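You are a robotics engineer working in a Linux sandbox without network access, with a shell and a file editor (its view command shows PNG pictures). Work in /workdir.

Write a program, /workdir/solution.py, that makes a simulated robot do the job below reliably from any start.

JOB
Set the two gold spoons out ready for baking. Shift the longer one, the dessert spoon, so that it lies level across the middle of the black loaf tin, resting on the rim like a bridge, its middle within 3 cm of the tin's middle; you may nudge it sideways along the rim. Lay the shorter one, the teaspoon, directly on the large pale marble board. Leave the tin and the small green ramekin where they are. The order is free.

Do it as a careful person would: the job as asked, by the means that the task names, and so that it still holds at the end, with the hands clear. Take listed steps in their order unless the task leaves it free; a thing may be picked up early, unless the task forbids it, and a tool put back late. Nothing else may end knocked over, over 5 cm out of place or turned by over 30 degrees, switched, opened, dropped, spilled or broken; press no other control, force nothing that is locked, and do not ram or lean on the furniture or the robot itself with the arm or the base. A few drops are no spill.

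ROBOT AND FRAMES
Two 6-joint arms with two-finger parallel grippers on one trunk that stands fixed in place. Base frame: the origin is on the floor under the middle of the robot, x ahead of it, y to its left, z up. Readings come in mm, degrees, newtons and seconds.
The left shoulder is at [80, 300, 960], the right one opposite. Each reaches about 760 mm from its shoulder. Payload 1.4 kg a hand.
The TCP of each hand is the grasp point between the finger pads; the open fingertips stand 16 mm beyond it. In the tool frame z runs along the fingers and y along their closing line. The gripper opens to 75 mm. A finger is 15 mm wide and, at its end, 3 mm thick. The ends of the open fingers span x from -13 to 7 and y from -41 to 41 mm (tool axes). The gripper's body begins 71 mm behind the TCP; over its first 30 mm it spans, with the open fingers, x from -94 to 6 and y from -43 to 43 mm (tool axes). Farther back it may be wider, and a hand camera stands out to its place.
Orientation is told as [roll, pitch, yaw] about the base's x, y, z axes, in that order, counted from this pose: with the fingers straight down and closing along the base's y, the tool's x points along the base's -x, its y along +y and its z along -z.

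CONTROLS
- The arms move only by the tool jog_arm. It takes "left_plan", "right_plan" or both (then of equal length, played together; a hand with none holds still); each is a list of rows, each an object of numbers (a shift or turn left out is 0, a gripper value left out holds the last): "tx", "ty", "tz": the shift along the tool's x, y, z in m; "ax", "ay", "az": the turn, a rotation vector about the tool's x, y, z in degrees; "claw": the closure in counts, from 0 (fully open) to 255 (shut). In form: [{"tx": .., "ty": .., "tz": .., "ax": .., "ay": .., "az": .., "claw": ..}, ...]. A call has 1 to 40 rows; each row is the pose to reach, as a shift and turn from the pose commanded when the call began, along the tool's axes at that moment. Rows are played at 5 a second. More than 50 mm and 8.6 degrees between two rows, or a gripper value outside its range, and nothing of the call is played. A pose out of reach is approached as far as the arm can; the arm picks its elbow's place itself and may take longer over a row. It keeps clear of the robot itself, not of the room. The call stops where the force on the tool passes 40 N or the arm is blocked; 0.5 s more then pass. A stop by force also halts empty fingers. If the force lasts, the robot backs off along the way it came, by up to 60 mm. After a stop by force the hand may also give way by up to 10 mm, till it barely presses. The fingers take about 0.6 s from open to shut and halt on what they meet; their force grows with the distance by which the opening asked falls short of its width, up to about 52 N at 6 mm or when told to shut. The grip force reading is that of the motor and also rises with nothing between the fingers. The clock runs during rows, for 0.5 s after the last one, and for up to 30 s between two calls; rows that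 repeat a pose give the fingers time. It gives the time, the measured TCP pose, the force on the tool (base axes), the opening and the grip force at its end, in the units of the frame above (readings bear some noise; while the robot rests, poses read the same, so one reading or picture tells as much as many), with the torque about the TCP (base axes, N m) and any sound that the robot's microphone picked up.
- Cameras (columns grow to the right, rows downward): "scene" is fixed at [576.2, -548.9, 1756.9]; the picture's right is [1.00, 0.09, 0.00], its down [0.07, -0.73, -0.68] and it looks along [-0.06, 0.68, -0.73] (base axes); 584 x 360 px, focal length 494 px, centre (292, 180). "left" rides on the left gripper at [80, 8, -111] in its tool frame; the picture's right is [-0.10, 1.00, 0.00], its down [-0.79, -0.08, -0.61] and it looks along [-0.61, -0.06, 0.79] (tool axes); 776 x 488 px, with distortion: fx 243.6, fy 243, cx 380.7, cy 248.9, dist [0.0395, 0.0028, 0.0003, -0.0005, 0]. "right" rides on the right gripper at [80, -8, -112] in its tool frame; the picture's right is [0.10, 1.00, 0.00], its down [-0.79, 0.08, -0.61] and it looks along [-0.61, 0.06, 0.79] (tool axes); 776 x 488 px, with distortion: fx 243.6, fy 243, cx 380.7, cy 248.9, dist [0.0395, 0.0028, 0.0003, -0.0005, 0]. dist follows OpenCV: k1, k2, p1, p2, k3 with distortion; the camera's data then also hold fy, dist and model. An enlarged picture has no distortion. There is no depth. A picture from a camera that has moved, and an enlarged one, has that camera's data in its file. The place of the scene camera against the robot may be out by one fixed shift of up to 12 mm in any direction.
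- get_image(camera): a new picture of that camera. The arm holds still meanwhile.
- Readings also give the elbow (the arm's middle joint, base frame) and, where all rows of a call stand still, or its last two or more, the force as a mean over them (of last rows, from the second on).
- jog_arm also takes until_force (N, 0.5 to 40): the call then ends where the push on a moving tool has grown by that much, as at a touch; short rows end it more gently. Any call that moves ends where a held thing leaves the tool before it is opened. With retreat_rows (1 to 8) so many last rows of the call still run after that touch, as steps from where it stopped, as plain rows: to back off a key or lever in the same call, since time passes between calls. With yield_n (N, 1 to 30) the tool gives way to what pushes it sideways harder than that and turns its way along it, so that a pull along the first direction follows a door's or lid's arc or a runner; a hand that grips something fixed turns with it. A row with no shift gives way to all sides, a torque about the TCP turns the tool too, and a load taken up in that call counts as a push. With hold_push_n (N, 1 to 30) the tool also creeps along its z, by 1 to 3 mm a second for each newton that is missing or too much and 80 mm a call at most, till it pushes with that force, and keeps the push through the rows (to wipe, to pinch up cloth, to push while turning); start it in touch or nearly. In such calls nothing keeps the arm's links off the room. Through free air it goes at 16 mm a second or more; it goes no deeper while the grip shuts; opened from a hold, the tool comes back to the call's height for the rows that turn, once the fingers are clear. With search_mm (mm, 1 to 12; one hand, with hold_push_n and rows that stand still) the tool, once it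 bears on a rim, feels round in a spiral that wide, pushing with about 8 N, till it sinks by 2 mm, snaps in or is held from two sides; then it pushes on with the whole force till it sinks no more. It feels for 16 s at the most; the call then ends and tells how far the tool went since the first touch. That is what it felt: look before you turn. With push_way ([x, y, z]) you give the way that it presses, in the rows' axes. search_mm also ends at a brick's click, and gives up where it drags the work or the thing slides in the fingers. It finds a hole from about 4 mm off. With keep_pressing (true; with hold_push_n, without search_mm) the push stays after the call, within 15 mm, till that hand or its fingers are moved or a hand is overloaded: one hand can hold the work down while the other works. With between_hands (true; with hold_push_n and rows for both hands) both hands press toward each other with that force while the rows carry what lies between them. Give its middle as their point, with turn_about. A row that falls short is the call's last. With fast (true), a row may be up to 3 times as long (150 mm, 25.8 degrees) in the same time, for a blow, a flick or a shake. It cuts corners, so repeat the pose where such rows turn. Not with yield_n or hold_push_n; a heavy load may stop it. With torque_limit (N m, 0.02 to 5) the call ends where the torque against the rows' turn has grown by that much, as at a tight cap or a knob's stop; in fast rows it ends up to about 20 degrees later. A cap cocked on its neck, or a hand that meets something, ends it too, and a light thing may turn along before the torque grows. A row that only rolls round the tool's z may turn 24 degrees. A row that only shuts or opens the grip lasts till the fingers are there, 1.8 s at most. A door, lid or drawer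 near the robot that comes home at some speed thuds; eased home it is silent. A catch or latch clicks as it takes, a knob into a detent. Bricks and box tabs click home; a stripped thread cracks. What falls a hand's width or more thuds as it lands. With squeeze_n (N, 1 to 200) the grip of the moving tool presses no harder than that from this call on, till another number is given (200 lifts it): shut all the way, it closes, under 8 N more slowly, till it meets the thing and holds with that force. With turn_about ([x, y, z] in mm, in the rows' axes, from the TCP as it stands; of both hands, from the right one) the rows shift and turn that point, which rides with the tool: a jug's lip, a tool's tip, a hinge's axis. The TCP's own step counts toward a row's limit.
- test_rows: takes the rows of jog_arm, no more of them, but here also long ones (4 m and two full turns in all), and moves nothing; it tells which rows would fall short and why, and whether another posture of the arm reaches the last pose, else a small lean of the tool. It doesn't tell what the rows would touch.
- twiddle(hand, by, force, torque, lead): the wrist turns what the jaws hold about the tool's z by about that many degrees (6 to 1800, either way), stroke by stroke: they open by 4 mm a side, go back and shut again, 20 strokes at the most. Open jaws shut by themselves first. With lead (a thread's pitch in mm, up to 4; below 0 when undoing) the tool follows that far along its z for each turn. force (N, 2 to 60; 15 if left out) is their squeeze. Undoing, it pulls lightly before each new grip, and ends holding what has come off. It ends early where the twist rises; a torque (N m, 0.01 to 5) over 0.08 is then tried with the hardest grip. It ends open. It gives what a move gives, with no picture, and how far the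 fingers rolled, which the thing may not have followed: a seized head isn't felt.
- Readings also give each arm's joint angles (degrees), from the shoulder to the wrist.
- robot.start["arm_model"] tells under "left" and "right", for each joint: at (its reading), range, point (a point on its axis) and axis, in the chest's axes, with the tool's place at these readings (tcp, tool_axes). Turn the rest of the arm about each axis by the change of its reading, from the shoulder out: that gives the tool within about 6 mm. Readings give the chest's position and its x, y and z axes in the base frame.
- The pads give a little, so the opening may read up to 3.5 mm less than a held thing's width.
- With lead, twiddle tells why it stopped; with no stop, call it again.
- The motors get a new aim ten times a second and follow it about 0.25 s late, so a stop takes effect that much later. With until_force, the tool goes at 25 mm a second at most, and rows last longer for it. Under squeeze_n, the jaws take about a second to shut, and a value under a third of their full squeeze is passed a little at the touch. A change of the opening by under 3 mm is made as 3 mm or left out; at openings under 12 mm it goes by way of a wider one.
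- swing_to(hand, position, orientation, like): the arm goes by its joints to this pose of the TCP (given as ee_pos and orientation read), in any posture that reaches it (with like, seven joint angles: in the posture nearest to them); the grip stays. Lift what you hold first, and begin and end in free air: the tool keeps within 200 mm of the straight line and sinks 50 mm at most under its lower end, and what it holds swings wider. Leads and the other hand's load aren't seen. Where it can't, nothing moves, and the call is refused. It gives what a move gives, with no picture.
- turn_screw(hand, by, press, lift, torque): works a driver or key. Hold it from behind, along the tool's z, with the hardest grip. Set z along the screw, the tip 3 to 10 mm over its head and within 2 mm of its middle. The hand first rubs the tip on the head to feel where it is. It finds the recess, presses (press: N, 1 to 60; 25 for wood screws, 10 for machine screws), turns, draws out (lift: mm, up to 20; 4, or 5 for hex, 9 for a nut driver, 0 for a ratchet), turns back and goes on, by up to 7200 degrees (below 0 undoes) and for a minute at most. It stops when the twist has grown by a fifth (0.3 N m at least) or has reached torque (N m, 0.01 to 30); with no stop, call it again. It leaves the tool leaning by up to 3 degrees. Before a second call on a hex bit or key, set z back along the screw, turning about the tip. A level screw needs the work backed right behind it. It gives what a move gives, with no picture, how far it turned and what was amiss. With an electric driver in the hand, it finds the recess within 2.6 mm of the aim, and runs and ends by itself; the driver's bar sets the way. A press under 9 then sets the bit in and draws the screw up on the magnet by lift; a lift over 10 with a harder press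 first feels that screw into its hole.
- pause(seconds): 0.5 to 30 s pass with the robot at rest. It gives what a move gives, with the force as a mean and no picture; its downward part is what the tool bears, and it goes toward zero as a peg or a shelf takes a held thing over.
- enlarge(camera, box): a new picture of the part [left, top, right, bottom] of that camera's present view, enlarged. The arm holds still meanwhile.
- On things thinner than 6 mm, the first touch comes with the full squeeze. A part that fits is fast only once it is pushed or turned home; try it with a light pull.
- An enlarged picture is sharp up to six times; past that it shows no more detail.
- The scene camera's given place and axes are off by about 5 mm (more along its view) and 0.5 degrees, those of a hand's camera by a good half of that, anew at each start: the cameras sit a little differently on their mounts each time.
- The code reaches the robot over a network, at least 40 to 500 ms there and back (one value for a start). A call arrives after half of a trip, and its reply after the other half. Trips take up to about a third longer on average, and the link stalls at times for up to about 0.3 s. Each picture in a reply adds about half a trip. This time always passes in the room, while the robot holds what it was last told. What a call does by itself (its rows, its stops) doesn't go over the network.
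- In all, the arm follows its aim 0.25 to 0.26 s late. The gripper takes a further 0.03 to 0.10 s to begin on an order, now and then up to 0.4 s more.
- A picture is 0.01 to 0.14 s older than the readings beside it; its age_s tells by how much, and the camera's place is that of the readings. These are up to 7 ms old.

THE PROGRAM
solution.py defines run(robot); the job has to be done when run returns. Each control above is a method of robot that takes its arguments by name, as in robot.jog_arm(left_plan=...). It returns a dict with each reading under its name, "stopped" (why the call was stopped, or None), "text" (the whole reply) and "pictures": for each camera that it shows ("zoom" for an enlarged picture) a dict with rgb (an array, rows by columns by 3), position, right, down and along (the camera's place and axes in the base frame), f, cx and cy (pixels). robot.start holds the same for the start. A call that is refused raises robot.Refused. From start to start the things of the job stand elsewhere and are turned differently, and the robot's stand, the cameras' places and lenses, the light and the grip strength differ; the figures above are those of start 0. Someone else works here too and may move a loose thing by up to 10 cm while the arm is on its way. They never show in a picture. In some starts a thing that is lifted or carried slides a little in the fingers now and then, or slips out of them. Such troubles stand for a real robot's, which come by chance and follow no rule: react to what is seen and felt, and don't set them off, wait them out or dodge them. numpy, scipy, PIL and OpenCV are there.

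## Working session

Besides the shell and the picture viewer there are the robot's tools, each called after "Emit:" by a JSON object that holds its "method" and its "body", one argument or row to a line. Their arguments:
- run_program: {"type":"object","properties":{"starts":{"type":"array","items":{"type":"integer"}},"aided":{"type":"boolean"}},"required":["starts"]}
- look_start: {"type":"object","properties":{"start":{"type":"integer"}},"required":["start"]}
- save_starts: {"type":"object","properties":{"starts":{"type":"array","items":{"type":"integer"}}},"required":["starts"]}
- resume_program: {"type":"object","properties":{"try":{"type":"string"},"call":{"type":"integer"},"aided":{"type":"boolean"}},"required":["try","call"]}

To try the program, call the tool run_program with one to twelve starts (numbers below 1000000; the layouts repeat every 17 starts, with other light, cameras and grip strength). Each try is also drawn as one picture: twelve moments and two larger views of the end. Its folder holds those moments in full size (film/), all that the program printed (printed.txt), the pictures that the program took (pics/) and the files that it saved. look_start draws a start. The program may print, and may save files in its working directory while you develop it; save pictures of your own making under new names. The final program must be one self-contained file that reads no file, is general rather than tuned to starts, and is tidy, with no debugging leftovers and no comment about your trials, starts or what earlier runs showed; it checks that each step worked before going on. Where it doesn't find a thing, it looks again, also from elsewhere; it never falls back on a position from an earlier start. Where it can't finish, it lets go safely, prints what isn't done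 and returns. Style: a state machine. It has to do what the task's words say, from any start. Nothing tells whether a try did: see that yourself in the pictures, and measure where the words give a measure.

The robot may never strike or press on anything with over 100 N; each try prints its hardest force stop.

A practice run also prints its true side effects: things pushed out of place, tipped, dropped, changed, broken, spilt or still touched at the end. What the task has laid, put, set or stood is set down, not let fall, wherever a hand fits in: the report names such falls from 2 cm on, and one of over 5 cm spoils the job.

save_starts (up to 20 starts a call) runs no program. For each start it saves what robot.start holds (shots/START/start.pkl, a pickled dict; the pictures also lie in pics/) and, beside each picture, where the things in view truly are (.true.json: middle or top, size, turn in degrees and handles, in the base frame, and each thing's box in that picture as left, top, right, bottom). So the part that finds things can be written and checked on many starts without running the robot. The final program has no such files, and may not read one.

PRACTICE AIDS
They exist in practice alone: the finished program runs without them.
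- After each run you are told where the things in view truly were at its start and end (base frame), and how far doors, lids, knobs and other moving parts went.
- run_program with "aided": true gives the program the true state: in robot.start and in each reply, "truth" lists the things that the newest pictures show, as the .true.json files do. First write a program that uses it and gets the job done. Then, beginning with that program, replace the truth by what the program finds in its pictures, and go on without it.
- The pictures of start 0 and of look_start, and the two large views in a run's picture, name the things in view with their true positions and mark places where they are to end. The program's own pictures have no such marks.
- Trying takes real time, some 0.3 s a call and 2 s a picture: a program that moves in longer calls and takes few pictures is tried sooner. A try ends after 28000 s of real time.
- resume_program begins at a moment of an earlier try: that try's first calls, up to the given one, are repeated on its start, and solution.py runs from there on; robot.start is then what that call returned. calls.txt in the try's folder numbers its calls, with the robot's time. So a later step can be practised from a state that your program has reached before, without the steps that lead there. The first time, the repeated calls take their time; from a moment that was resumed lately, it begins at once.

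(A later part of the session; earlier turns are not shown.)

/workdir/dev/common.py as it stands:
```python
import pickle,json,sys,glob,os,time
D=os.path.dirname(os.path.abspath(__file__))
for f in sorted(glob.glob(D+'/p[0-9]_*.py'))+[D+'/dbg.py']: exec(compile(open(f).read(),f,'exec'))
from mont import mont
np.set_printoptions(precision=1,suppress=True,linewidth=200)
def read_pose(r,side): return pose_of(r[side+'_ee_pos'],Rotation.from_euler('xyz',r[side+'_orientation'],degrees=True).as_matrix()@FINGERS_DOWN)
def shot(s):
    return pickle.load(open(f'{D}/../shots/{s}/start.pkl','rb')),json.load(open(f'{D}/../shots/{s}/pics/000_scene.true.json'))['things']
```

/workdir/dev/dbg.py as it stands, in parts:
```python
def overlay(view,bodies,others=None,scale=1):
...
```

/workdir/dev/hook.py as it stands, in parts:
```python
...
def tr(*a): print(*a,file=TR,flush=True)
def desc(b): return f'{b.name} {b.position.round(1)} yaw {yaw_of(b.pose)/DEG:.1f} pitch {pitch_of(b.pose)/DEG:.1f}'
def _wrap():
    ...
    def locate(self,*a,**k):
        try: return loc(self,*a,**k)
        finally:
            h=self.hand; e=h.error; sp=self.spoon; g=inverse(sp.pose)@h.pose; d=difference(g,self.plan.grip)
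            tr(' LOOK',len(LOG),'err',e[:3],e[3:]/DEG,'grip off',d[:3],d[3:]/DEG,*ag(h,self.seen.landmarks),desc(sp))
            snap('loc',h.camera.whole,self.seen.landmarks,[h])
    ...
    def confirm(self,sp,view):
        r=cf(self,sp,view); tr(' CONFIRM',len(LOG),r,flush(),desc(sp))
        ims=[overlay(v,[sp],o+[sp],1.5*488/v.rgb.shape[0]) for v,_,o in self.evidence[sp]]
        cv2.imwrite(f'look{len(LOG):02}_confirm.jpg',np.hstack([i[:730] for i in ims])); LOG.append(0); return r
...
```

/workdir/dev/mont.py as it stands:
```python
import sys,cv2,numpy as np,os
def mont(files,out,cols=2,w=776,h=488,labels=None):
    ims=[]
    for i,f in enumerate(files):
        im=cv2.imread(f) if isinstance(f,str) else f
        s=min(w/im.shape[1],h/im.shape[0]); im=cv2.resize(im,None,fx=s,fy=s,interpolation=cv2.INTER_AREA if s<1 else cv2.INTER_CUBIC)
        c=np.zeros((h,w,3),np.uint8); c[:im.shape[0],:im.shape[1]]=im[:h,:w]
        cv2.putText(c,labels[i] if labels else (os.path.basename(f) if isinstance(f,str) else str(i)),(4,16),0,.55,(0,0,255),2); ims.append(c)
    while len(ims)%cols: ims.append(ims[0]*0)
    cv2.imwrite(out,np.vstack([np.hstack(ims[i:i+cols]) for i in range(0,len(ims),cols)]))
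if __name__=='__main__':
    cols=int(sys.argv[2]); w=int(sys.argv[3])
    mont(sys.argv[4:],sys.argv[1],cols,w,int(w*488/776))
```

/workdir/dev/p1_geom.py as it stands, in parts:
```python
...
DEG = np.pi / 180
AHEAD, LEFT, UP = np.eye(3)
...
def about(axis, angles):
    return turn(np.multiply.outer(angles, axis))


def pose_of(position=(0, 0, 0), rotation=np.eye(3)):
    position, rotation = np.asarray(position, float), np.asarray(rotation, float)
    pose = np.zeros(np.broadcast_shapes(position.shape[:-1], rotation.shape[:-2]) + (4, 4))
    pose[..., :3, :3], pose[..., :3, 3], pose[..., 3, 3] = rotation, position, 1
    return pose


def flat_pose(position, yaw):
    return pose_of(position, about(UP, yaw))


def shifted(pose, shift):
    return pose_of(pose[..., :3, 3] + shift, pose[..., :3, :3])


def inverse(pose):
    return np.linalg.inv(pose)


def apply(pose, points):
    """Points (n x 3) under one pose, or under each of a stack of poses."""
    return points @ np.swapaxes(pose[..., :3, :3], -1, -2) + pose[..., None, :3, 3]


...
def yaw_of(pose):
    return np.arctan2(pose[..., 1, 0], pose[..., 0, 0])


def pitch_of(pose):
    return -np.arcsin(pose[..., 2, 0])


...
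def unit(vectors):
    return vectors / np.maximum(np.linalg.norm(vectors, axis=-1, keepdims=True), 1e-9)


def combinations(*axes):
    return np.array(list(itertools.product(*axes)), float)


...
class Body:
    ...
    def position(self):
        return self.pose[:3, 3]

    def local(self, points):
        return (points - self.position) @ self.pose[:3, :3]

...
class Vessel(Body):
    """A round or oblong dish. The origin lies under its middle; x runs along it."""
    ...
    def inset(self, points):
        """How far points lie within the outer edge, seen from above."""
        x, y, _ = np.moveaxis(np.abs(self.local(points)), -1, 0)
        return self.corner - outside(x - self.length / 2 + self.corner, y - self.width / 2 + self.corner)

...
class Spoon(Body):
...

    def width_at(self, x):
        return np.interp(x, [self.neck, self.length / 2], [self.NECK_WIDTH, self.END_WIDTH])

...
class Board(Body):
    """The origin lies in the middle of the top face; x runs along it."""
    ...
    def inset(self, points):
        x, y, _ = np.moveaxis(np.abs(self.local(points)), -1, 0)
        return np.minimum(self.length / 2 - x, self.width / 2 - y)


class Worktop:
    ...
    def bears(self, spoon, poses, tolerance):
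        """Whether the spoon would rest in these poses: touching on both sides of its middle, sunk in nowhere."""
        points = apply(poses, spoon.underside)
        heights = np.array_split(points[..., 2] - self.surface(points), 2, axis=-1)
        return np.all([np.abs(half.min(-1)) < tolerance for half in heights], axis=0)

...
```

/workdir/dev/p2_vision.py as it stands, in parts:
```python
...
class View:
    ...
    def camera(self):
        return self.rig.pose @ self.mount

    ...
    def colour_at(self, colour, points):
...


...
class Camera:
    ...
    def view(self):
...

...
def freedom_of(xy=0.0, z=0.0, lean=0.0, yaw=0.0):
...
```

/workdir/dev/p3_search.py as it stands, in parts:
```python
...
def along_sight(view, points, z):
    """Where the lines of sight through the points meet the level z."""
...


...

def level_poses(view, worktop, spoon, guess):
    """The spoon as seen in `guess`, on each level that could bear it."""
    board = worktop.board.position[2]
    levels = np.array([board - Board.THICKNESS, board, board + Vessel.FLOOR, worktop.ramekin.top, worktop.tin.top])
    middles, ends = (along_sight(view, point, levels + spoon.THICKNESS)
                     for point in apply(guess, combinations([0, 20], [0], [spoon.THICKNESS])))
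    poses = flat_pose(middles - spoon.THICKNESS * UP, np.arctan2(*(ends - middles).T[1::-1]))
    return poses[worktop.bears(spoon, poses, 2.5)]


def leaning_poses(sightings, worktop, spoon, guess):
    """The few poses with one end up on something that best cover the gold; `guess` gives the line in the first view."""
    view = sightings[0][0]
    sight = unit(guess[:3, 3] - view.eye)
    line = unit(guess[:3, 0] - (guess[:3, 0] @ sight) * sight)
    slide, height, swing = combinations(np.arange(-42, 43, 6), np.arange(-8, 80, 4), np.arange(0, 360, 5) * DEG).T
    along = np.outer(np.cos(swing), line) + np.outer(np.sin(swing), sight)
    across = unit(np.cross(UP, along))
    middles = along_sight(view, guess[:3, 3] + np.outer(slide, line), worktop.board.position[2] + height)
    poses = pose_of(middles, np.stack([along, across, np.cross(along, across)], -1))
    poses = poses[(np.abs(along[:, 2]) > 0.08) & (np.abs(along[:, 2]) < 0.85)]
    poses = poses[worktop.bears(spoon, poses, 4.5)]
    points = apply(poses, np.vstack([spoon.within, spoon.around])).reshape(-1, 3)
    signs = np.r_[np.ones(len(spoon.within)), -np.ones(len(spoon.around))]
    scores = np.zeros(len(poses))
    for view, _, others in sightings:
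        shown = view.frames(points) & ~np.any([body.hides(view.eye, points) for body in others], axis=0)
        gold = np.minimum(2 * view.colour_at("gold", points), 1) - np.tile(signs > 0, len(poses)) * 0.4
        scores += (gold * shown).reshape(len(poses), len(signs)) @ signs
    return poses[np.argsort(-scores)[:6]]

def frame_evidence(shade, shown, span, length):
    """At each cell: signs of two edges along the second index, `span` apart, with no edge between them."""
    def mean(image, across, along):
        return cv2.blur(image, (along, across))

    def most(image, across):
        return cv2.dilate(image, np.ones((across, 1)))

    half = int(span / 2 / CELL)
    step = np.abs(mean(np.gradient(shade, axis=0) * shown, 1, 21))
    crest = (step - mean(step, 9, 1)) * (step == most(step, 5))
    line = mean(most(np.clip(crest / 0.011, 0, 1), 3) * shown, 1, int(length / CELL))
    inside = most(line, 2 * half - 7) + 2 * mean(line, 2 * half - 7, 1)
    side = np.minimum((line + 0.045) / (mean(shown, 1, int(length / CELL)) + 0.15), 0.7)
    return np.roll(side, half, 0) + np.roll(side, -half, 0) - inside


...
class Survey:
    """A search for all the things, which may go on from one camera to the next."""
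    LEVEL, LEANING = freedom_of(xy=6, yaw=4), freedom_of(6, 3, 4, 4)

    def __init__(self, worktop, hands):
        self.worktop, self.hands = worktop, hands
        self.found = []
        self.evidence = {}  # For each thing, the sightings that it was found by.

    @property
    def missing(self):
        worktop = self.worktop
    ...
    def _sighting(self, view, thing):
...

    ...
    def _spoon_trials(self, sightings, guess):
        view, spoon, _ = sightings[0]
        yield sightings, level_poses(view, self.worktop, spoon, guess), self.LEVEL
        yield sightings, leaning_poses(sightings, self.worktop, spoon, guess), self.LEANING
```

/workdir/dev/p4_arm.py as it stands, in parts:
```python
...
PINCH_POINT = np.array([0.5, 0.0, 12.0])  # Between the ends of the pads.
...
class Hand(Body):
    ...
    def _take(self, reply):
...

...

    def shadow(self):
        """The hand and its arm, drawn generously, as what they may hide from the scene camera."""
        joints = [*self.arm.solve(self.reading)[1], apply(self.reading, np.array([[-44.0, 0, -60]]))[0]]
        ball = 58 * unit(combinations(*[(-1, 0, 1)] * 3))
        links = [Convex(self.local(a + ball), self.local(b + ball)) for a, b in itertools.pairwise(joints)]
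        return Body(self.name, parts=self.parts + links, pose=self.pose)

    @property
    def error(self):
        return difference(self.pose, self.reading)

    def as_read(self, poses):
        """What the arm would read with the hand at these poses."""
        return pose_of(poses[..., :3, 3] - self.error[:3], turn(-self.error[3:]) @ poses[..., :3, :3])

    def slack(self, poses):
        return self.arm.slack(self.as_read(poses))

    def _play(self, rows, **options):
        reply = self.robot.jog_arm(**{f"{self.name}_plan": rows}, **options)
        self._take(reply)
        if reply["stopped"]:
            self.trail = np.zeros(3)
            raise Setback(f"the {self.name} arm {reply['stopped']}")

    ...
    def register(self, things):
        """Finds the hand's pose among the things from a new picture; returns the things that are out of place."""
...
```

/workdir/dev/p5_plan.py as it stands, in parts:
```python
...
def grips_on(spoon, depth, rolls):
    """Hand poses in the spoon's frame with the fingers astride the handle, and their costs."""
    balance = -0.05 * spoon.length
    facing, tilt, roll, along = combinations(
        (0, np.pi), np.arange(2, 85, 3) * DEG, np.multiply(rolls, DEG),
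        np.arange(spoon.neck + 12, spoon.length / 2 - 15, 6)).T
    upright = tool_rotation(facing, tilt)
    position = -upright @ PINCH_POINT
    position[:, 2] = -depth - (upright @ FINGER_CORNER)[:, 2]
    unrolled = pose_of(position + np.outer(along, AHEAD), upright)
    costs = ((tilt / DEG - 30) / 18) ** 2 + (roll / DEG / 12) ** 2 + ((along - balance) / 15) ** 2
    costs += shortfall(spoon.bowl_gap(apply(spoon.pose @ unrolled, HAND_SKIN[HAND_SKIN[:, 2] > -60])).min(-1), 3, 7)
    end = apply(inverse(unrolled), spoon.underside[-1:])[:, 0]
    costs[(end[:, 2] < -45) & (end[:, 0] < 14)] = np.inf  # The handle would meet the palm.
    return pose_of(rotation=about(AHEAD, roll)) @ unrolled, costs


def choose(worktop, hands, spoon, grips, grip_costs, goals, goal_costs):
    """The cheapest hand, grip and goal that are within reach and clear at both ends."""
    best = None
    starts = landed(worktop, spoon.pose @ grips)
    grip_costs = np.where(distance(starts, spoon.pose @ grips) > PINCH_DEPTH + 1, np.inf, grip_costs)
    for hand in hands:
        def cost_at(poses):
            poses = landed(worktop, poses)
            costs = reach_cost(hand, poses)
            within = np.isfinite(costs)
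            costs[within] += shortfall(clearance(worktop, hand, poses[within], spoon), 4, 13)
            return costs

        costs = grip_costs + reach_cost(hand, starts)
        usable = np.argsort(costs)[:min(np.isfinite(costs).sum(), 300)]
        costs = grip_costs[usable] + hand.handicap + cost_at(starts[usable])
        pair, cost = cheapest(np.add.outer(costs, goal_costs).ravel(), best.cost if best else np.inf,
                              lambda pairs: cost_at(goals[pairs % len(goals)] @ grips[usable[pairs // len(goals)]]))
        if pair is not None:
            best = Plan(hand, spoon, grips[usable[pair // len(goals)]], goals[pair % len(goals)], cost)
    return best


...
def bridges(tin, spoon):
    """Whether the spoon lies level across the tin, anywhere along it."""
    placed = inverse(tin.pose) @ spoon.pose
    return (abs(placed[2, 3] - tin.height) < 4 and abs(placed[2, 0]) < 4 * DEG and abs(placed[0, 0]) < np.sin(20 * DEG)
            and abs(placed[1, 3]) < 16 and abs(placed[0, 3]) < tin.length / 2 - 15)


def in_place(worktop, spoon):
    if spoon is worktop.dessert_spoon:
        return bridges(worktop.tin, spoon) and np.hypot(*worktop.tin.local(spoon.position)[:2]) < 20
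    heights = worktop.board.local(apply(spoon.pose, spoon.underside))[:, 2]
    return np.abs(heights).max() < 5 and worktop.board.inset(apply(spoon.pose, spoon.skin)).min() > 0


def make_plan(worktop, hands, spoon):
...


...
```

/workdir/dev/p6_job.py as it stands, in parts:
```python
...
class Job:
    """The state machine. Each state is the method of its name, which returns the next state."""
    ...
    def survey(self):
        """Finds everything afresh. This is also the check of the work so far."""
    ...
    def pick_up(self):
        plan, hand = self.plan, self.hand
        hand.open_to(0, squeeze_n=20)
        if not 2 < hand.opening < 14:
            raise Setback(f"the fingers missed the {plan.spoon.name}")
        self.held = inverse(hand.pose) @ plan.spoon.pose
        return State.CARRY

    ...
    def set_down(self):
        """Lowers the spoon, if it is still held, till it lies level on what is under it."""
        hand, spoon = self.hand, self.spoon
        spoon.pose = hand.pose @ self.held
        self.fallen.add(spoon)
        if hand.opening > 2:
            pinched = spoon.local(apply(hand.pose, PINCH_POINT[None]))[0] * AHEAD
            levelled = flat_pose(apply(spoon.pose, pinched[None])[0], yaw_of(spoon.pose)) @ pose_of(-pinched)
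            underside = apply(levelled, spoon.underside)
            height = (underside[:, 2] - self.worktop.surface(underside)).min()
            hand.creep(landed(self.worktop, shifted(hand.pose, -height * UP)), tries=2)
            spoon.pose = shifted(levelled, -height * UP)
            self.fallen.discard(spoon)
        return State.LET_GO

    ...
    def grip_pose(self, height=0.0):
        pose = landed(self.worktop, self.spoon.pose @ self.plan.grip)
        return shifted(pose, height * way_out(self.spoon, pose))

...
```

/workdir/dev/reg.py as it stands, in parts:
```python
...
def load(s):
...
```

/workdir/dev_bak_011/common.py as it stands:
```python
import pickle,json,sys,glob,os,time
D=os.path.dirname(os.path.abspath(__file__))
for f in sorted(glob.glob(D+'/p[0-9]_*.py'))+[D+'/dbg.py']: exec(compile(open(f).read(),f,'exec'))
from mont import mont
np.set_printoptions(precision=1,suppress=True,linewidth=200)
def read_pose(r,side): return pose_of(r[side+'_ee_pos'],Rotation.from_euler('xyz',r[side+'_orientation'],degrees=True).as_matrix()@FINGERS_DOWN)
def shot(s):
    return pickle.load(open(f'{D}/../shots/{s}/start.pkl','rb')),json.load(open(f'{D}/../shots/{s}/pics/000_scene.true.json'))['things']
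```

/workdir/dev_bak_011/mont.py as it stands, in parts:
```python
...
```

View /tmp/m.png

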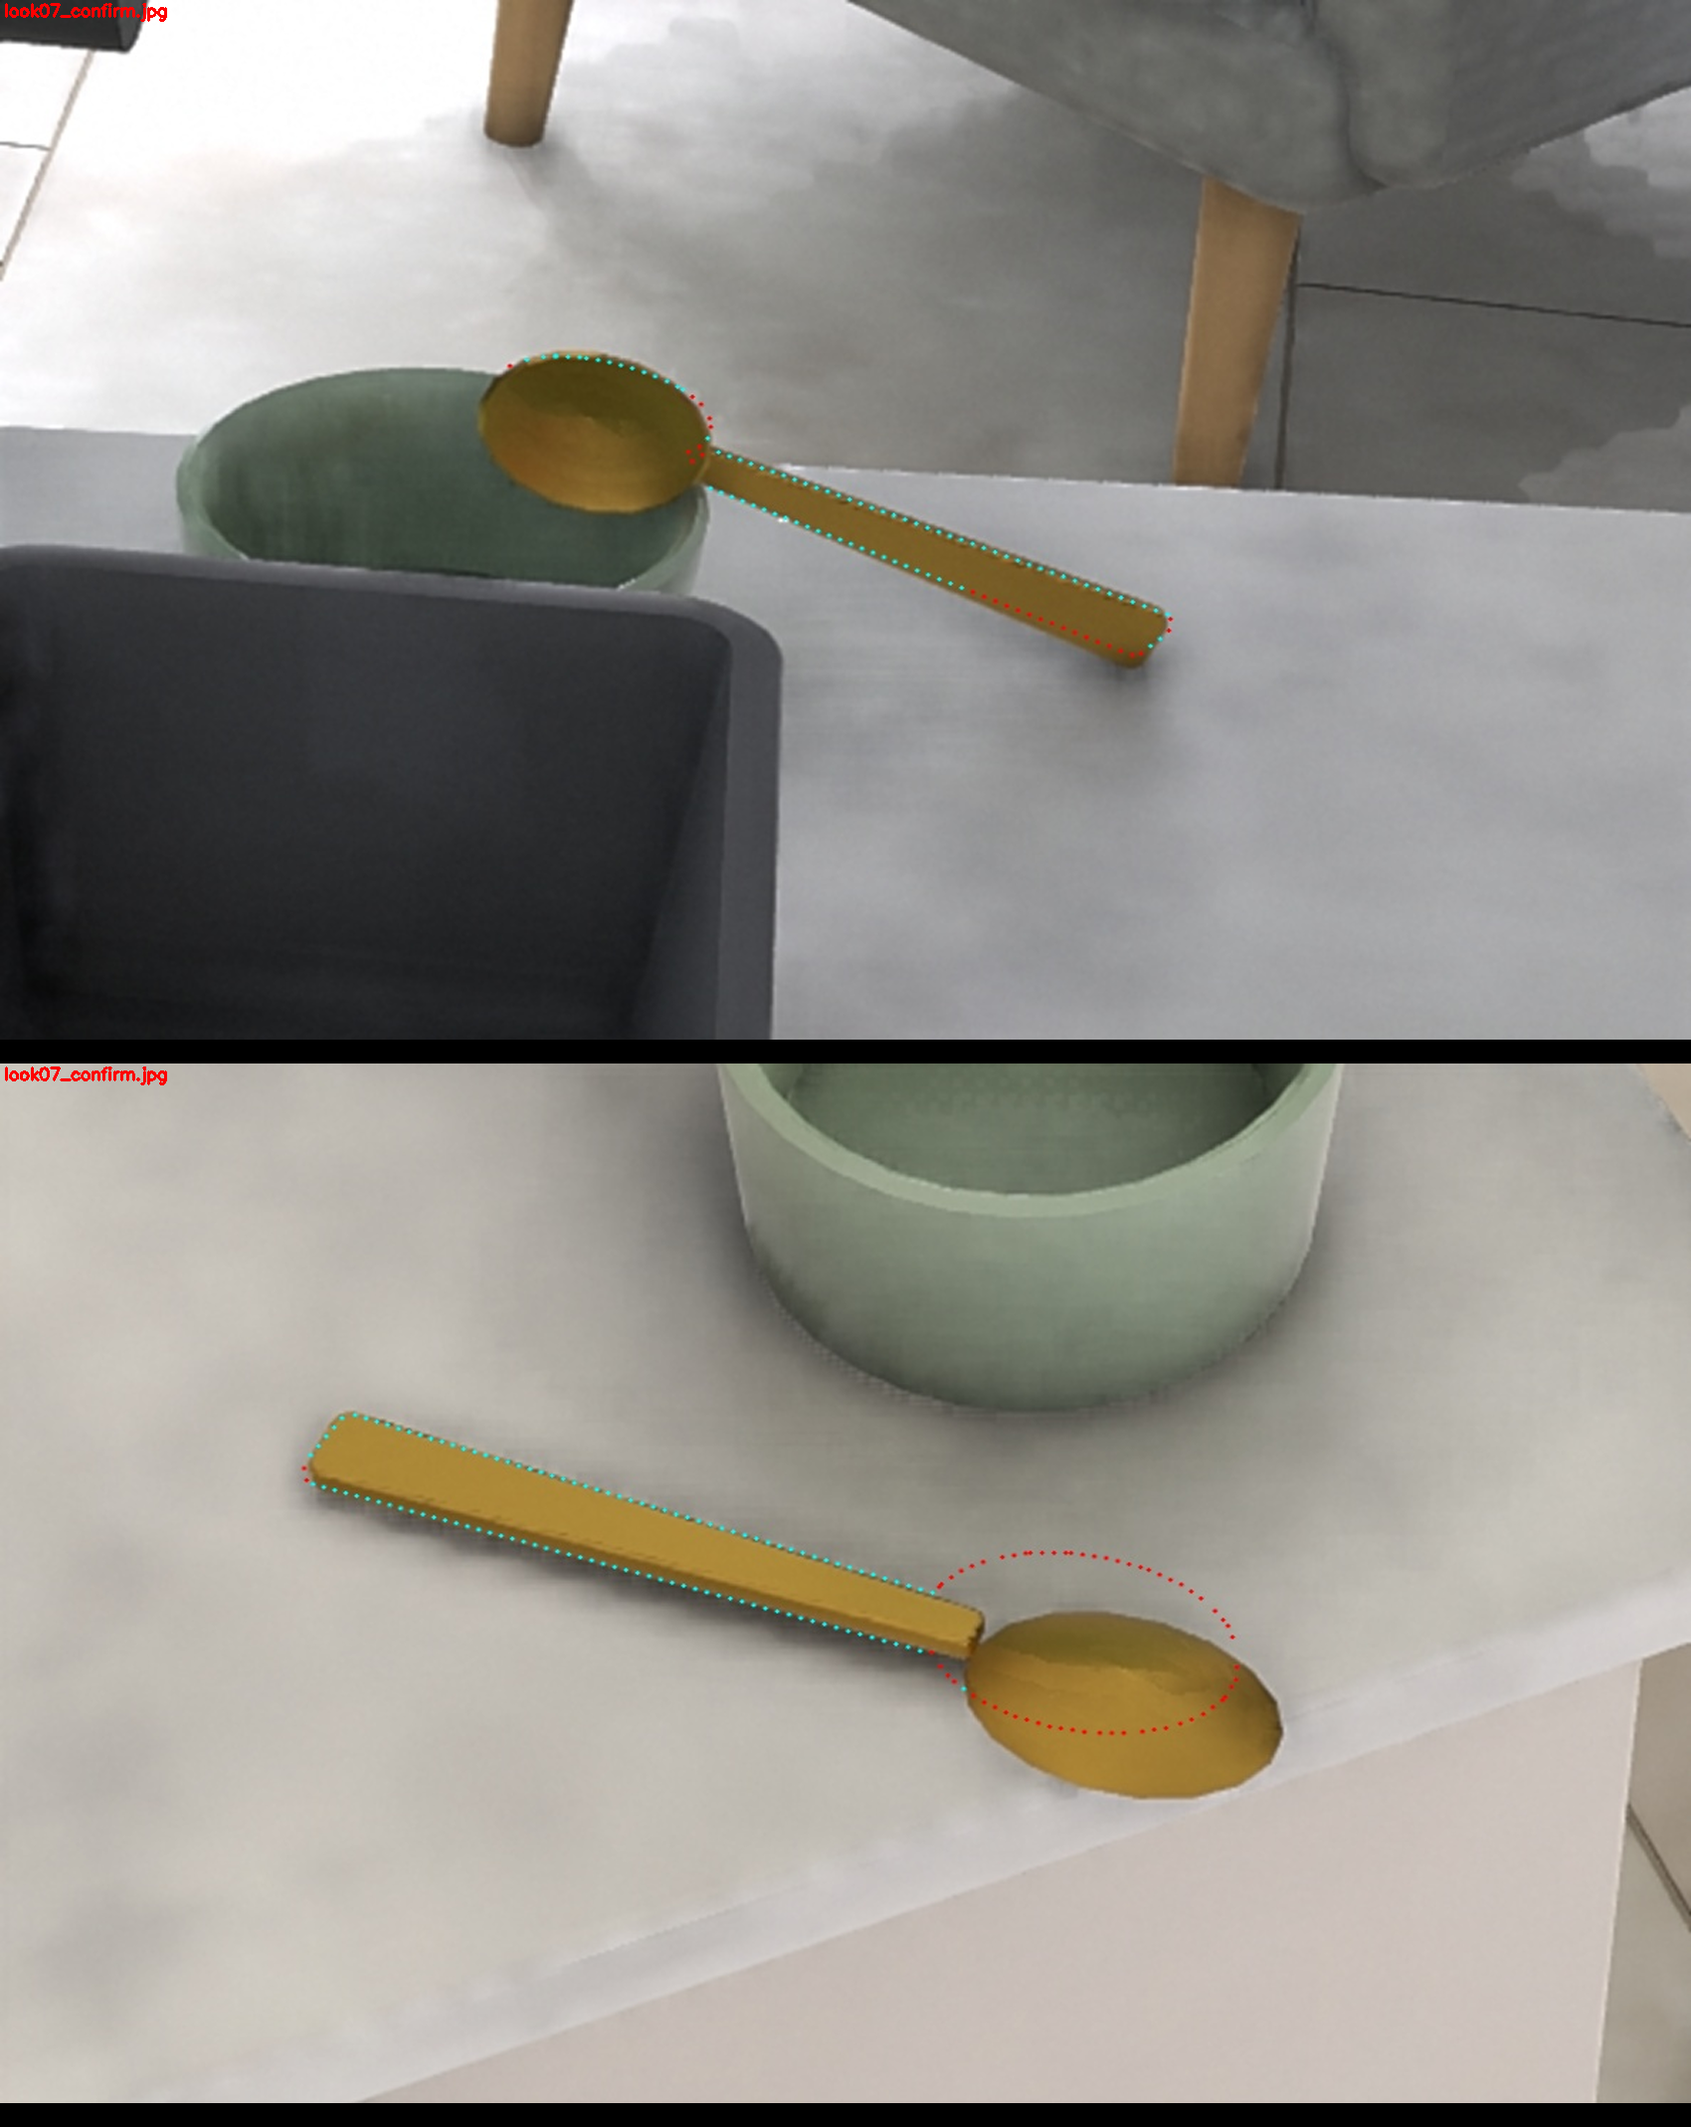

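```bash
cd /workdir/dev; python3 - <<'EOF'
def sub(f,a,b,n=1):
    s=open(f).read(); assert s.count(a)>=1,(f,a[:60]); assert n!=1 or s.count(a)==1,(f,a[:60],s.count(a)); open(f,'w').write(s.replace(a,b))
sub('p1_geom.py','''    def width_at(self, x):''','''    @property
    def frame(self):
        """The pose, or for a spoon that lies upside down the one in which its handle would lie the same."""
        return self.pose if self.pose[2, 2] > 0 else self.rolled(self.pose, np.pi)

    def rolled(self, poses, angle):
        axis = self.THICKNESS / 2 * UP
        return poses @ pose_of(axis, about(AHEAD, angle)) @ pose_of(-axis)

    def width_at(self, x):''')
s=open('p3_search.py').read()
a=s.index('def level_poses'); b=s.index('def frame_evidence')
s=s[:a]+'''def level_poses(view, worktop, spoon, guess):
    """The spoon as seen in `guess`, on each level that could bear it."""
    board = worktop.board.position[2]
    levels = np.array([board - Board.THICKNESS, board, board + Vessel.FLOOR, worktop.ramekin.top, worktop.tin.top])
    middles, ends = (along_sight(view, point, levels + spoon.THICKNESS)
                     for point in apply(guess, combinations([0, 20], [0], [spoon.THICKNESS])))
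    poses = flat_pose(middles - spoon.THICKNESS * UP, np.arctan2(*(ends - middles).T[1::-1]))
    return poses[worktop.bears(spoon, poses, 2.5)]


def fallen_poses(views, worktop, spoon, guess):
    """The poses at any slant and roll that best cover the gold; `guess` gives their line in the first view."""
    sight = unit(guess[:3, 3] - views[0].eye)
    line = unit(guess[:3, 0] - (guess[:3, 0] @ sight) * sight)
    slide, height, swing = combinations(np.arange(-42, 43, 6), np.arange(-14, 80, 4), np.arange(0, 360, 5) * DEG).T
    along = np.outer(np.cos(swing), line) + np.outer(np.sin(swing), sight)
    across = unit(np.cross(UP, along))
    middles = along_sight(views[0], guess[:3, 3] + np.outer(slide, line), worktop.board.position[2] + height)
    poses = pose_of(middles, np.stack([along, across, np.cross(along, across)], -1))[np.abs(along[:, 2]) < 0.85]
    poses = poses[worktop.bears(spoon, poses, 10)]

    def gold(points):
        return sum(np.minimum(2 * view.colour_at("gold", apply(poses, points)), 1).sum(1) for view in views)

    poses = poses[np.argsort(gold(spoon.around) - gold(spoon.within))[:3]]
    return np.concatenate([spoon.rolled(poses, roll * DEG) for roll in (0, -45, 45, 180)])


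'''+s[b:]
s=s.replace('''        yield sightings, level_poses(view, self.worktop, spoon, guess), self.LEVEL
        yield sightings, leaning_poses(sightings, self.worktop, spoon, guess), self.LEANING
''','''        level = level_poses(view, self.worktop, spoon, guess)
        overturned = shifted(spoon.rolled(level, np.pi), (spoon.height - spoon.THICKNESS) * UP)
        yield sightings, level, freedom_of(xy=6, yaw=4)
        yield sightings, overturned, freedom_of(xy=6, yaw=4)
        yield sightings, fallen_poses([s[0] for s in sightings], self.worktop, spoon, guess), freedom_of(6, 3, 10, 4)
''')
s=s.replace('''    LEVEL, LEANING = freedom_of(xy=6, yaw=4), freedom_of(6, 3, 4, 4)
''','')
open('p3_search.py','w').write(s)
sub('p5_plan.py','apply(spoon.pose @ unrolled,','apply(spoon.frame @ unrolled,')
sub('p5_plan.py','spoon.pose @ grips','spoon.frame @ grips',2)
sub('p5_plan.py','inverse(tin.pose) @ spoon.pose','inverse(tin.pose) @ spoon.frame')
sub('p5_plan.py','''    heights = worktop.board.local(apply(spoon.pose, spoon.underside))[:, 2]
    return np.abs(heights).max() < 5 and worktop.board.inset(apply(spoon.pose, spoon.skin)).min() > 0
''','''    skin = apply(spoon.pose, spoon.skin)
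    heights = worktop.board.local(skin)[:, 2]
    return -5 < heights.min() and heights.max() < spoon.height + 6 and worktop.board.inset(skin).min() > 0
''')
sub('p6_job.py','self.spoon.pose @ self.plan.grip','self.spoon.frame @ self.plan.grip')
sub('p6_job.py','''        if hand.opening > 2:
            pinched = spoon.local(apply(hand.pose, PINCH_POINT[None]))[0] * AHEAD
            levelled = flat_pose(apply(spoon.pose, pinched[None])[0], yaw_of(spoon.pose)) @ pose_of(-pinched)
''','''        if hand.holds:
            pinched = spoon.local(apply(hand.pose, PINCH_POINT[None])) * AHEAD
            levelled = flat_pose(apply(spoon.frame, pinched)[0], yaw_of(spoon.pose)) @ pose_of(-pinched[0])
''')
sub('p6_job.py','if not 2 < hand.opening < 14:','if not hand.holds:')
sub('p4_arm.py','''    def as_read(self''','''    @property
    def holds(self):
        """Whether the shut fingers have something like a handle between them."""
        return 0.8 < self.opening < 14

    def as_read(self''')
sub('hook.py',"pitch {pitch_of(b.pose)/DEG:.1f}'","pitch {pitch_of(b.pose)/DEG:.1f} roll {np.arctan2(b.pose[2,1],b.pose[2,2])/DEG:.0f}'")
sub('hook.py',"g=inverse(sp.pose)@h.pose","g=inverse(sp.frame)@h.pose")
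sub('hook.py',"for v,_,o in self.evidence[sp]]","for v,_,o in (self.evidence[sp][0],self._sighting(view,sp))]")
EOF
cat > replay.py <<'EOF'
# offline: replays a log's pictures through the current search code (survey k, then the confirm that follows it)
from common import *
class Fake:
    Refused=KeyError
    def __init__(s,L): s.L=L; s.start=L[0][2]; s.i=0; s.zooms=[]
    def get_image(s,camera): return s.L[s.i][2]
    def enlarge(s,camera,box):
        b=np.array(box); return min(s.zooms,key=lambda c:np.abs(np.array(c[1]['box'])-b).sum())[2]
def desc(b): return f'{b.name} {b.position.round(1)} yaw {yaw_of(b.pose)/DEG:.1f} pitch {pitch_of(b.pose)/DEG:.1f} roll {np.arctan2(b.pose[2,1],b.pose[2,2])/DEG:.0f}'
notes=[]; fit0=fit
def fit(s,f,se):
    r=fit0(s,f,se)
    if s[0][1].name=='teaspoon' and list(f)[0].name=='teaspoon': notes.append('+'.join(f'{x:.2f}' for x in r[0]*r[1]/(r[1]+10)))
    return r
def go(run,k=1):
    L=pickle.load(open(f'../runs/{run}/log.pkl','rb')); F=Fake(L); job=Job(F)
    i=[i for i,c in enumerate(L) if c[0]=='get_image' and c[1]['camera']=='scene'][k]; F.i=i; j=i+1
    while j<len(L) and L[j][0]=='enlarge': F.zooms.append(L[j]); j+=1
    t=time.time(); job.survey(); sp=job.worktop.teaspoon
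    print(run,f'{time.time()-t:.0f}s',*notes,'\n   ',desc(sp) if sp in job.seen.found else 'MISSING',in_place(job.worktop,sp)); notes.clear()
    while j<len(L) and L[j][0]!='get_image': j+=1
    if j==len(L) or sp not in job.seen.found or L[j][1]['camera']=='scene': return
    h=job.hands[L[j][1]['camera']=='right']; F.i=j; h._take(L[j-1][2]); h.register(job.seen.landmarks); t=time.time()
    ok=job.seen.confirm(sp,h.camera.whole); print('    confirm',ok,f'{time.time()-t:.0f}s',*notes,'\n   ',desc(sp),in_place(job.worktop,sp)); notes.clear()
    ims=[overlay(v,[sp],o+[sp],488/v.rgb.shape[0])[:486] for v,_,o in (job.seen.evidence[sp][0],job.seen._sighting(h.camera.whole,sp))]
    cv2.imwrite(f'/tmp/rp_{run}.jpg',np.hstack(ims))
    p=make_plan(job.worktop,[h],sp)
    if p: z=p.grip[:3,2]; print(f"    plan cost {p.cost:.1f} tilt {np.degrees(np.arcsin(z[0])):.0f} roll {np.degrees(np.arctan2(z[1],-z[2])):.0f} along {(p.grip@[.5,0,12,1])[0]:.0f} goal",p.goal[:3,3],round(yaw_of(p.goal)/DEG),round(pitch_of(p.goal)/DEG))
    else: print('    NO PLAN')
for r in sys.argv[1:]:
    go(*([r] if ':' not in r else [r.split(':')[0],int(r.split(':')[1])]))
EOF
python3 replay.py 014_start28 014_start34 014_start35 014_start37 011_start28:3
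```

```text
014_start28 8s 
    teaspoon [652.9 336.8 917.6] yaw -27.8 pitch 0.0 roll 0 False
    confirm True 1s 
    teaspoon [654.  276.4 951.3] yaw 20.7 pitch 25.2 roll -50 False
    plan cost 10.1 tilt 53 roll 7 along 10 goal [707.3 308.8 917.6] -3 0
014_start34 6s 
    teaspoon [641.  308.9 935.4] yaw -41.9 pitch 1.2 roll -175 False
    confirm True 1s 
    teaspoon [642.2 312.1 939.7] yaw -42.6 pitch 2.1 roll -174 False
    plan cost 5.9 tilt 53 roll 0 along -2 goal [708.1 277.2 934.8] -19 0
014_start35 6s 
    teaspoon [489.6  83.5 967.5] yaw 54.6 pitch 0.0 roll -0 False
    confirm True 1s 
    teaspoon [486.5  86.9 960.6] yaw 34.5 pitch -27.4 roll -5 False
    plan cost 2.3 tilt 26 roll 0 along -8 goal [555.  159.8 925.5] 11 0
014_start37 6s 
    teaspoon [ 648.6 -346.7  956.8] yaw -136.7 pitch 23.9 roll 173 False
    confirm True 1s 
    teaspoon [ 649.9 -345.1  952.1] yaw -136.6 pitch 21.1 roll -7 False
    plan cost 1.3 tilt -35 roll 7 along -1 goal [ 585.5 -349.9  923.4] -137 0
011_start28 8s 
    teaspoon [629.5 258.8 960. ] yaw 49.7 pitch 0.0 roll -0 False
```

```bash
cd /workdir/dev; python3 - <<'EOF'
def sub(f,a,b,n=1):
    s=open(f).read(); assert s.count(a)>=1,(f,a[:60]); assert n!=1 or s.count(a)==1,(f,a[:60],s.count(a)); open(f,'w').write(s.replace(a,b))
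sub('replay.py','from common import *',"exec(open('common.py').read())")
sub('p1_geom.py','''    def width_at(self, x):''','''    def overturned(self, poses):
        """Level poses turned upside down, to rest on the bowl's tip and the handle's end."""
        step = self.height - self.THICKNESS
        return self.rolled(poses @ pose_of(step / 2 * UP, about(LEFT, step / self.length)), np.pi)

    def width_at(self, x):''')
sub('p3_search.py','''        overturned = shifted(spoon.rolled(level, np.pi), (spoon.height - spoon.THICKNESS) * UP)
''','')
sub('p3_search.py','yield sightings, overturned,','yield sightings, spoon.overturned(level),')
EOF
python3 replay.py 014_start28 014_start34 014_start35 014_start37 011_start28:3; python3 mont.py /tmp/m.png 1 1500 /tmp/rp_014_start28.jpg /tmp/rp_014_start34.jpg
```

```text
014_start28 9s 0.00 0.00 0.00 0.00 0.08 0.08 0.00 0.01 0.02 0.00 0.00 0.03 0.69 0.61 0.38 0.35 0.50 0.32 0.30 0.38 0.50 0.49 0.49 0.42 0.39 0.49 0.18 0.00 0.30 0.32 0.32 0.09 0.09 0.09 0.10 0.04 0.05 0.26 0.26 0.26 0.00 0.16 0.00 0.17 0.12 0.06 0.07 0.11 0.14 0.10 0.05 0.05 0.05 0.11 0.11 0.12 
    teaspoon [652.9 336.8 917.6] yaw -27.8 pitch 0.0 roll 0 False
    confirm True 1s 0.72+0.00 0.67+0.02 0.51+0.37 0.52+0.28 0.52+0.31 0.54+0.67 0.52+0.61 0.52+0.57 0.53+0.52 0.46+0.56 0.52+0.55 0.43+0.46 0.38+0.41 0.42+0.40 
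    teaspoon [654.  276.4 951.3] yaw 20.7 pitch 25.2 roll -50 False
    plan cost 10.1 tilt 53 roll 7 along 10 goal [707.3 308.8 917.6] -3 0
014_start34 6s 0.40 0.69 0.46 0.63 0.62 0.75 0.74 0.74 0.38 0.40 0.41 0.95 0.95 0.95 
    teaspoon [641.  308.9 935.4] yaw -41.9 pitch 1.2 roll -175 False
    confirm True 0s 0.42+0.52 0.78+0.76 
    teaspoon [642.5 312.4 940. ] yaw -42.1 pitch 1.6 roll -180 False
    plan cost 5.7 tilt 53 roll 0 along -2 goal [708.1 277.2 934.8] -18 0
014_start35 6s 0.00 0.00 0.00 0.00 0.00 0.00 0.00 0.07 0.00 0.00 0.00 0.00 0.78 
    teaspoon [489.6  83.5 967.5] yaw 54.6 pitch 0.0 roll -0 False
    confirm True 1s 0.78+0.04 0.59+0.03 0.73+0.68 0.73+0.67 0.86+0.71 0.40+0.72 0.38+0.68 0.41+0.72 0.74+0.70 0.70+0.67 0.84+0.67 0.74+0.70 0.73+0.67 0.86+0.71 
    teaspoon [486.5  86.9 960.6] yaw 34.5 pitch -27.4 roll -5 False
    plan cost 2.3 tilt 26 roll 0 along -8 goal [555.  159.8 925.5] 11 0
014_start37 6s 0.85 0.84 0.84 0.69 0.72 0.71 0.68 0.75 0.67 0.88 0.91 0.88 
    teaspoon [ 648.6 -346.7  956.8] yaw -136.7 pitch 23.9 roll 173 False
    confirm True 1s 0.86+0.66 0.85+0.77 0.84+0.75 0.71+0.66 0.71+0.68 0.73+0.66 0.77+0.49 0.69+0.50 0.74+0.64 0.88+0.61 0.88+0.61 0.91+0.53 
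    teaspoon [ 649.9 -345.1  952.1] yaw -136.6 pitch 21.1 roll -7 False
    plan cost 1.3 tilt -35 roll 7 along -1 goal [ 585.5 -349.9  923.4] -137 0
011_start28 8s 0.05 0.05 0.04 0.08 0.00 0.00 0.00 0.00 0.00 0.00 0.00 0.00 0.71 0.74 0.49 0.51 0.55 0.37 0.37 0.32 0.58 0.56 0.53 0.44 0.47 0.60 0.06 0.03 0.04 0.00 0.04 0.04 0.07 0.07 0.04 0.00 0.04 0.04 0.28 0.32 0.36 0.25 0.22 0.22 0.31 0.31 0.30 0.35 0.35 0.35 
    teaspoon [629.5 258.8 960. ] yaw 49.7 pitch 0.0 roll -0 False
```

View /tmp/m.png

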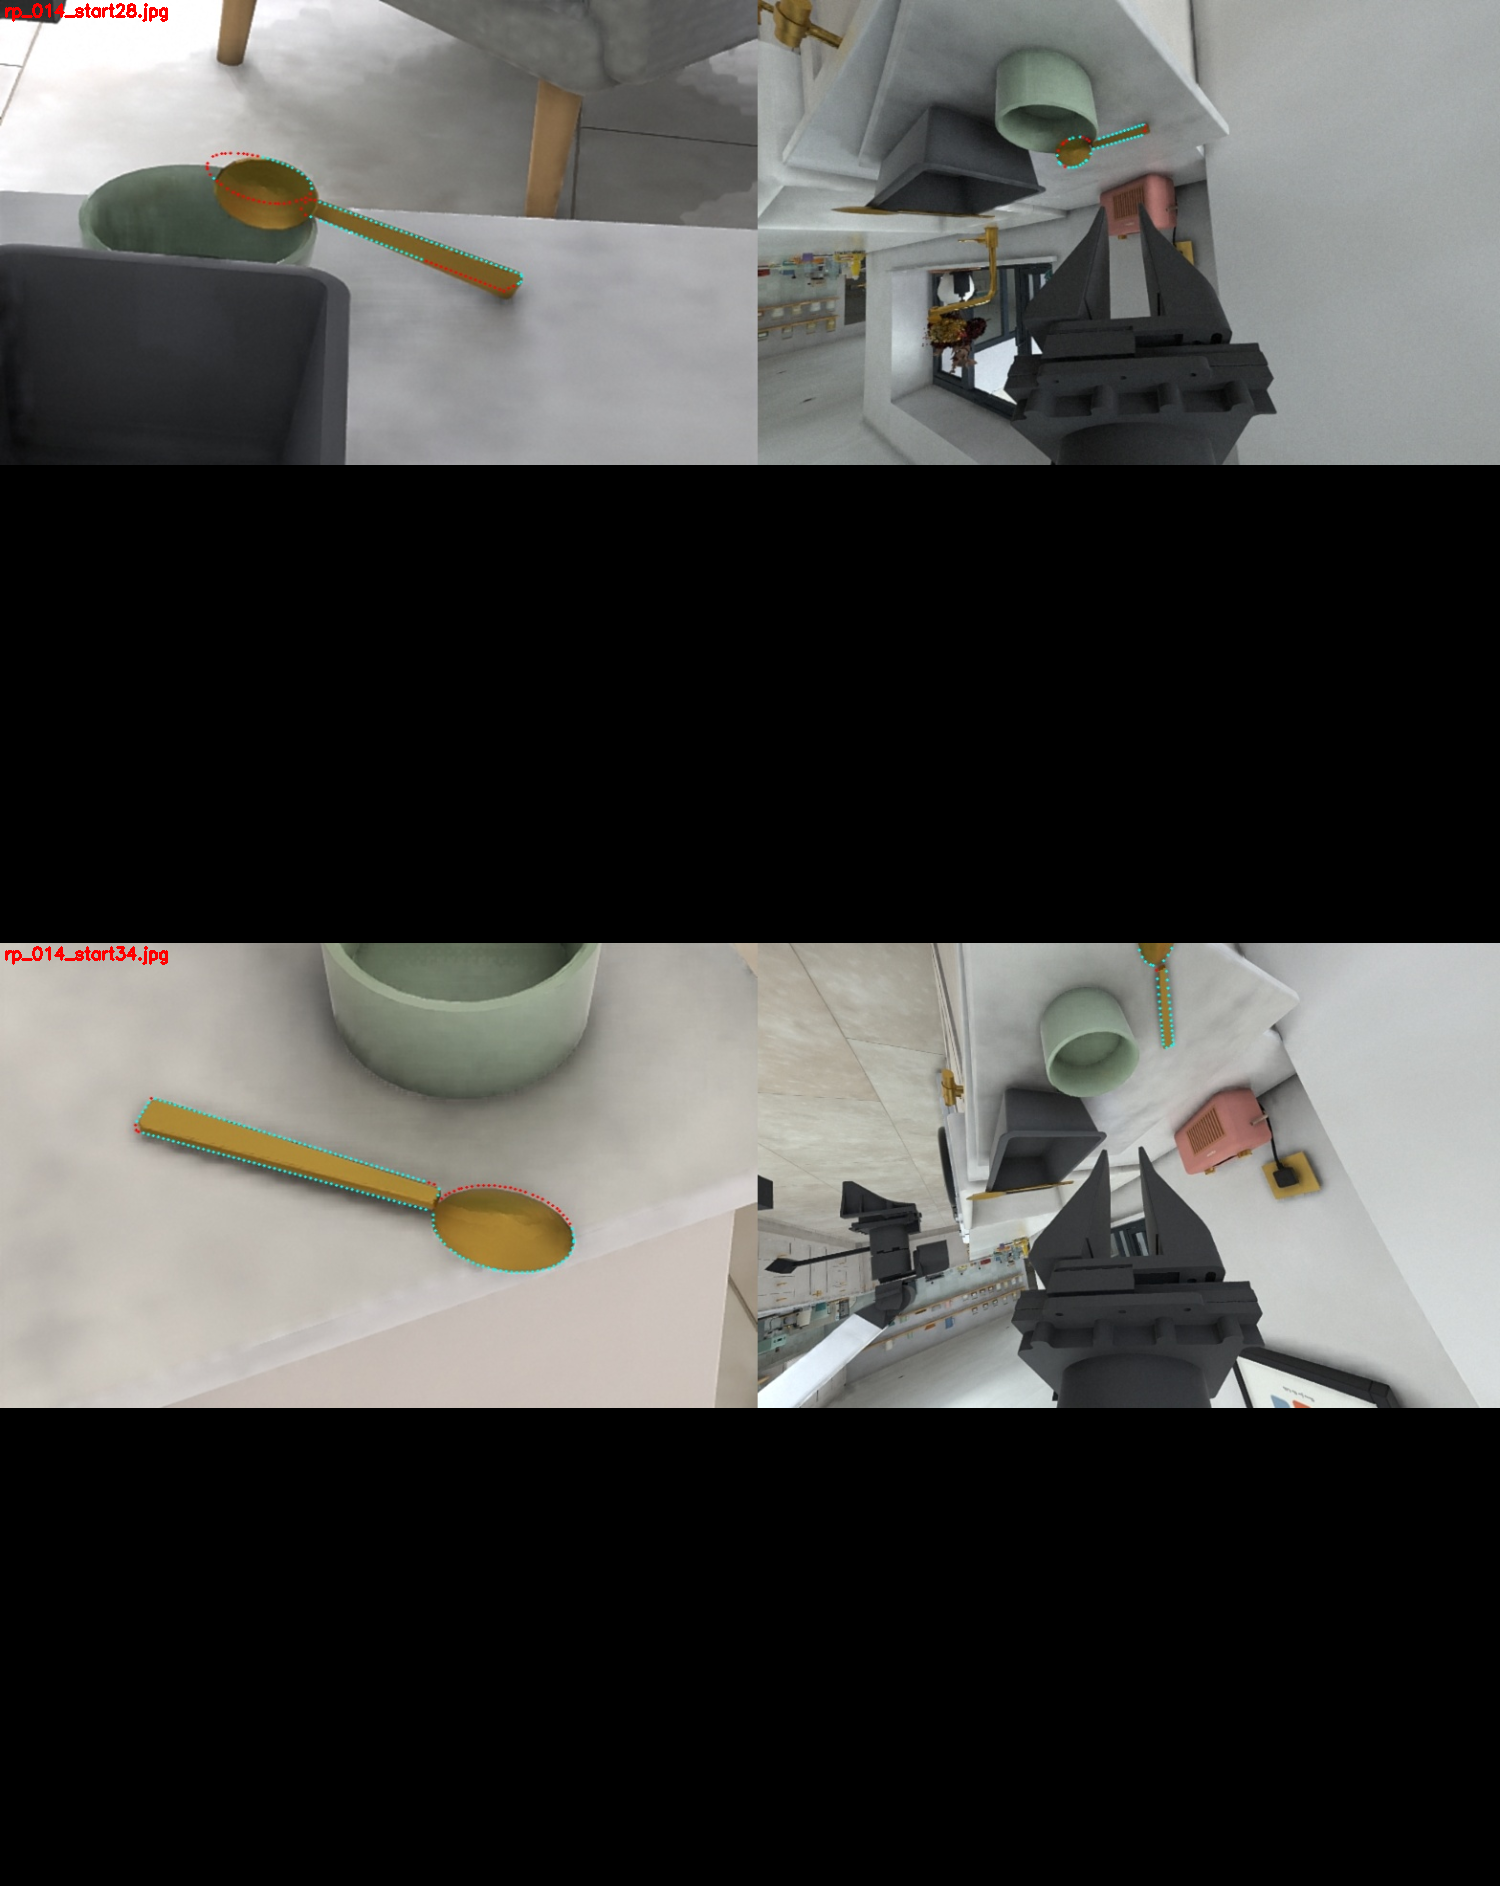

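```bash
cd /workdir/dev; sed -i 's/for roll in (0, -45, 45, 180)\])/for roll in (0, -60, 60, -120, 120, 180)])/' p3_search.py; python3 replay.py 014_start28 014_start35 014_start37 | cut -c1-330; cp /tmp/rp_014_start28.jpg /tmp/a.jpg; python3 -c "
import cv2; cv2.imwrite('/tmp/m.png',cv2.imread('/tmp/a.jpg')[100:400])"
```

```text
014_start28 11s 0.00 0.00 0.00 0.00 0.07 0.00 0.00 0.00 0.02 0.00 0.03 0.00 0.00 0.00 0.00 0.00 0.00 0.03 0.69 0.61 0.38 0.35 0.50 0.31 0.30 0.36 0.41 0.38 0.44 0.43 0.41 0.50 0.34 0.30 0.32 0.42 0.39 0.49 0.18 0.00 0.30 0.32 0.32 0.08 0.04 0.12 0.00 0.04 0.04 0.04 0.04 0.04 0.08 0.08 0.08 0.26 0.26 0.26 0.00 0.16 0.00 0.17 0.12
    teaspoon [652.9 336.8 917.6] yaw -27.8 pitch 0.0 roll 0 False
    confirm True 2s 0.72+0.00 0.67+0.02 0.51+0.37 0.52+0.28 0.52+0.31 0.55+0.67 0.55+0.38 0.52+0.56 0.64+0.62 0.43+0.68 0.66+0.60 0.68+0.66 0.64+0.53 0.66+0.57 0.64+0.60 0.62+0.61 0.69+0.61 0.43+0.46 0.38+0.41 0.42+0.40 
    teaspoon [658.1 273.9 952.7] yaw 24.2 pitch 26.9 roll -112 False
    NO PLAN
014_start35 6s 0.00 0.00 0.00 0.00 0.08 0.07 0.00 0.00 0.00 0.00 0.00 0.00 0.00 0.00 0.00 0.00 0.00 0.00 0.78 
    teaspoon [489.6  83.5 967.5] yaw 54.6 pitch 0.0 roll -0 False
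    confirm True 1s 0.78+0.04 0.59+0.03 0.73+0.68 0.73+0.67 0.86+0.71 0.51+0.67 0.46+0.70 0.50+0.67 0.71+0.38 0.70+0.45 0.84+0.63 0.69+0.37 0.69+0.52 0.84+0.65 0.49+0.64 0.47+0.70 0.50+0.68 0.74+0.70 0.73+0.67 0.86+0.71 
    teaspoon [486.5  86.9 960.6] yaw 34.5 pitch -27.4 roll -5 False
    plan cost 2.3 tilt 26 roll 0 along -8 goal [555.  159.8 925.5] 11 0
014_start37 7s 0.85 0.84 0.84 0.71 0.74 0.75 0.49 0.46 0.51 0.52 0.47 0.52 0.89 0.83 0.89 0.88 0.91 0.88 
    teaspoon [ 648.6 -346.7  956.8] yaw -136.7 pitch 23.9 roll 173 False
    confirm True 1s 0.86+0.66 0.85+0.77 0.84+0.75 0.75+0.42 0.78+0.52 0.75+0.36 0.46+0.64 0.47+0.58 0.40+0.63 0.48+0.65 0.50+0.60 0.50+0.68 0.81+0.45 0.78+0.52 0.86+0.40 0.88+0.61 0.88+0.61 0.91+0.53 
    teaspoon [ 649.9 -345.1  952.1] yaw -136.6 pitch 21.1 roll -7 False
    plan cost 1.3 tilt -35 roll 7 along -1 goal [ 585.5 -349.9  923.4] -137 0
```

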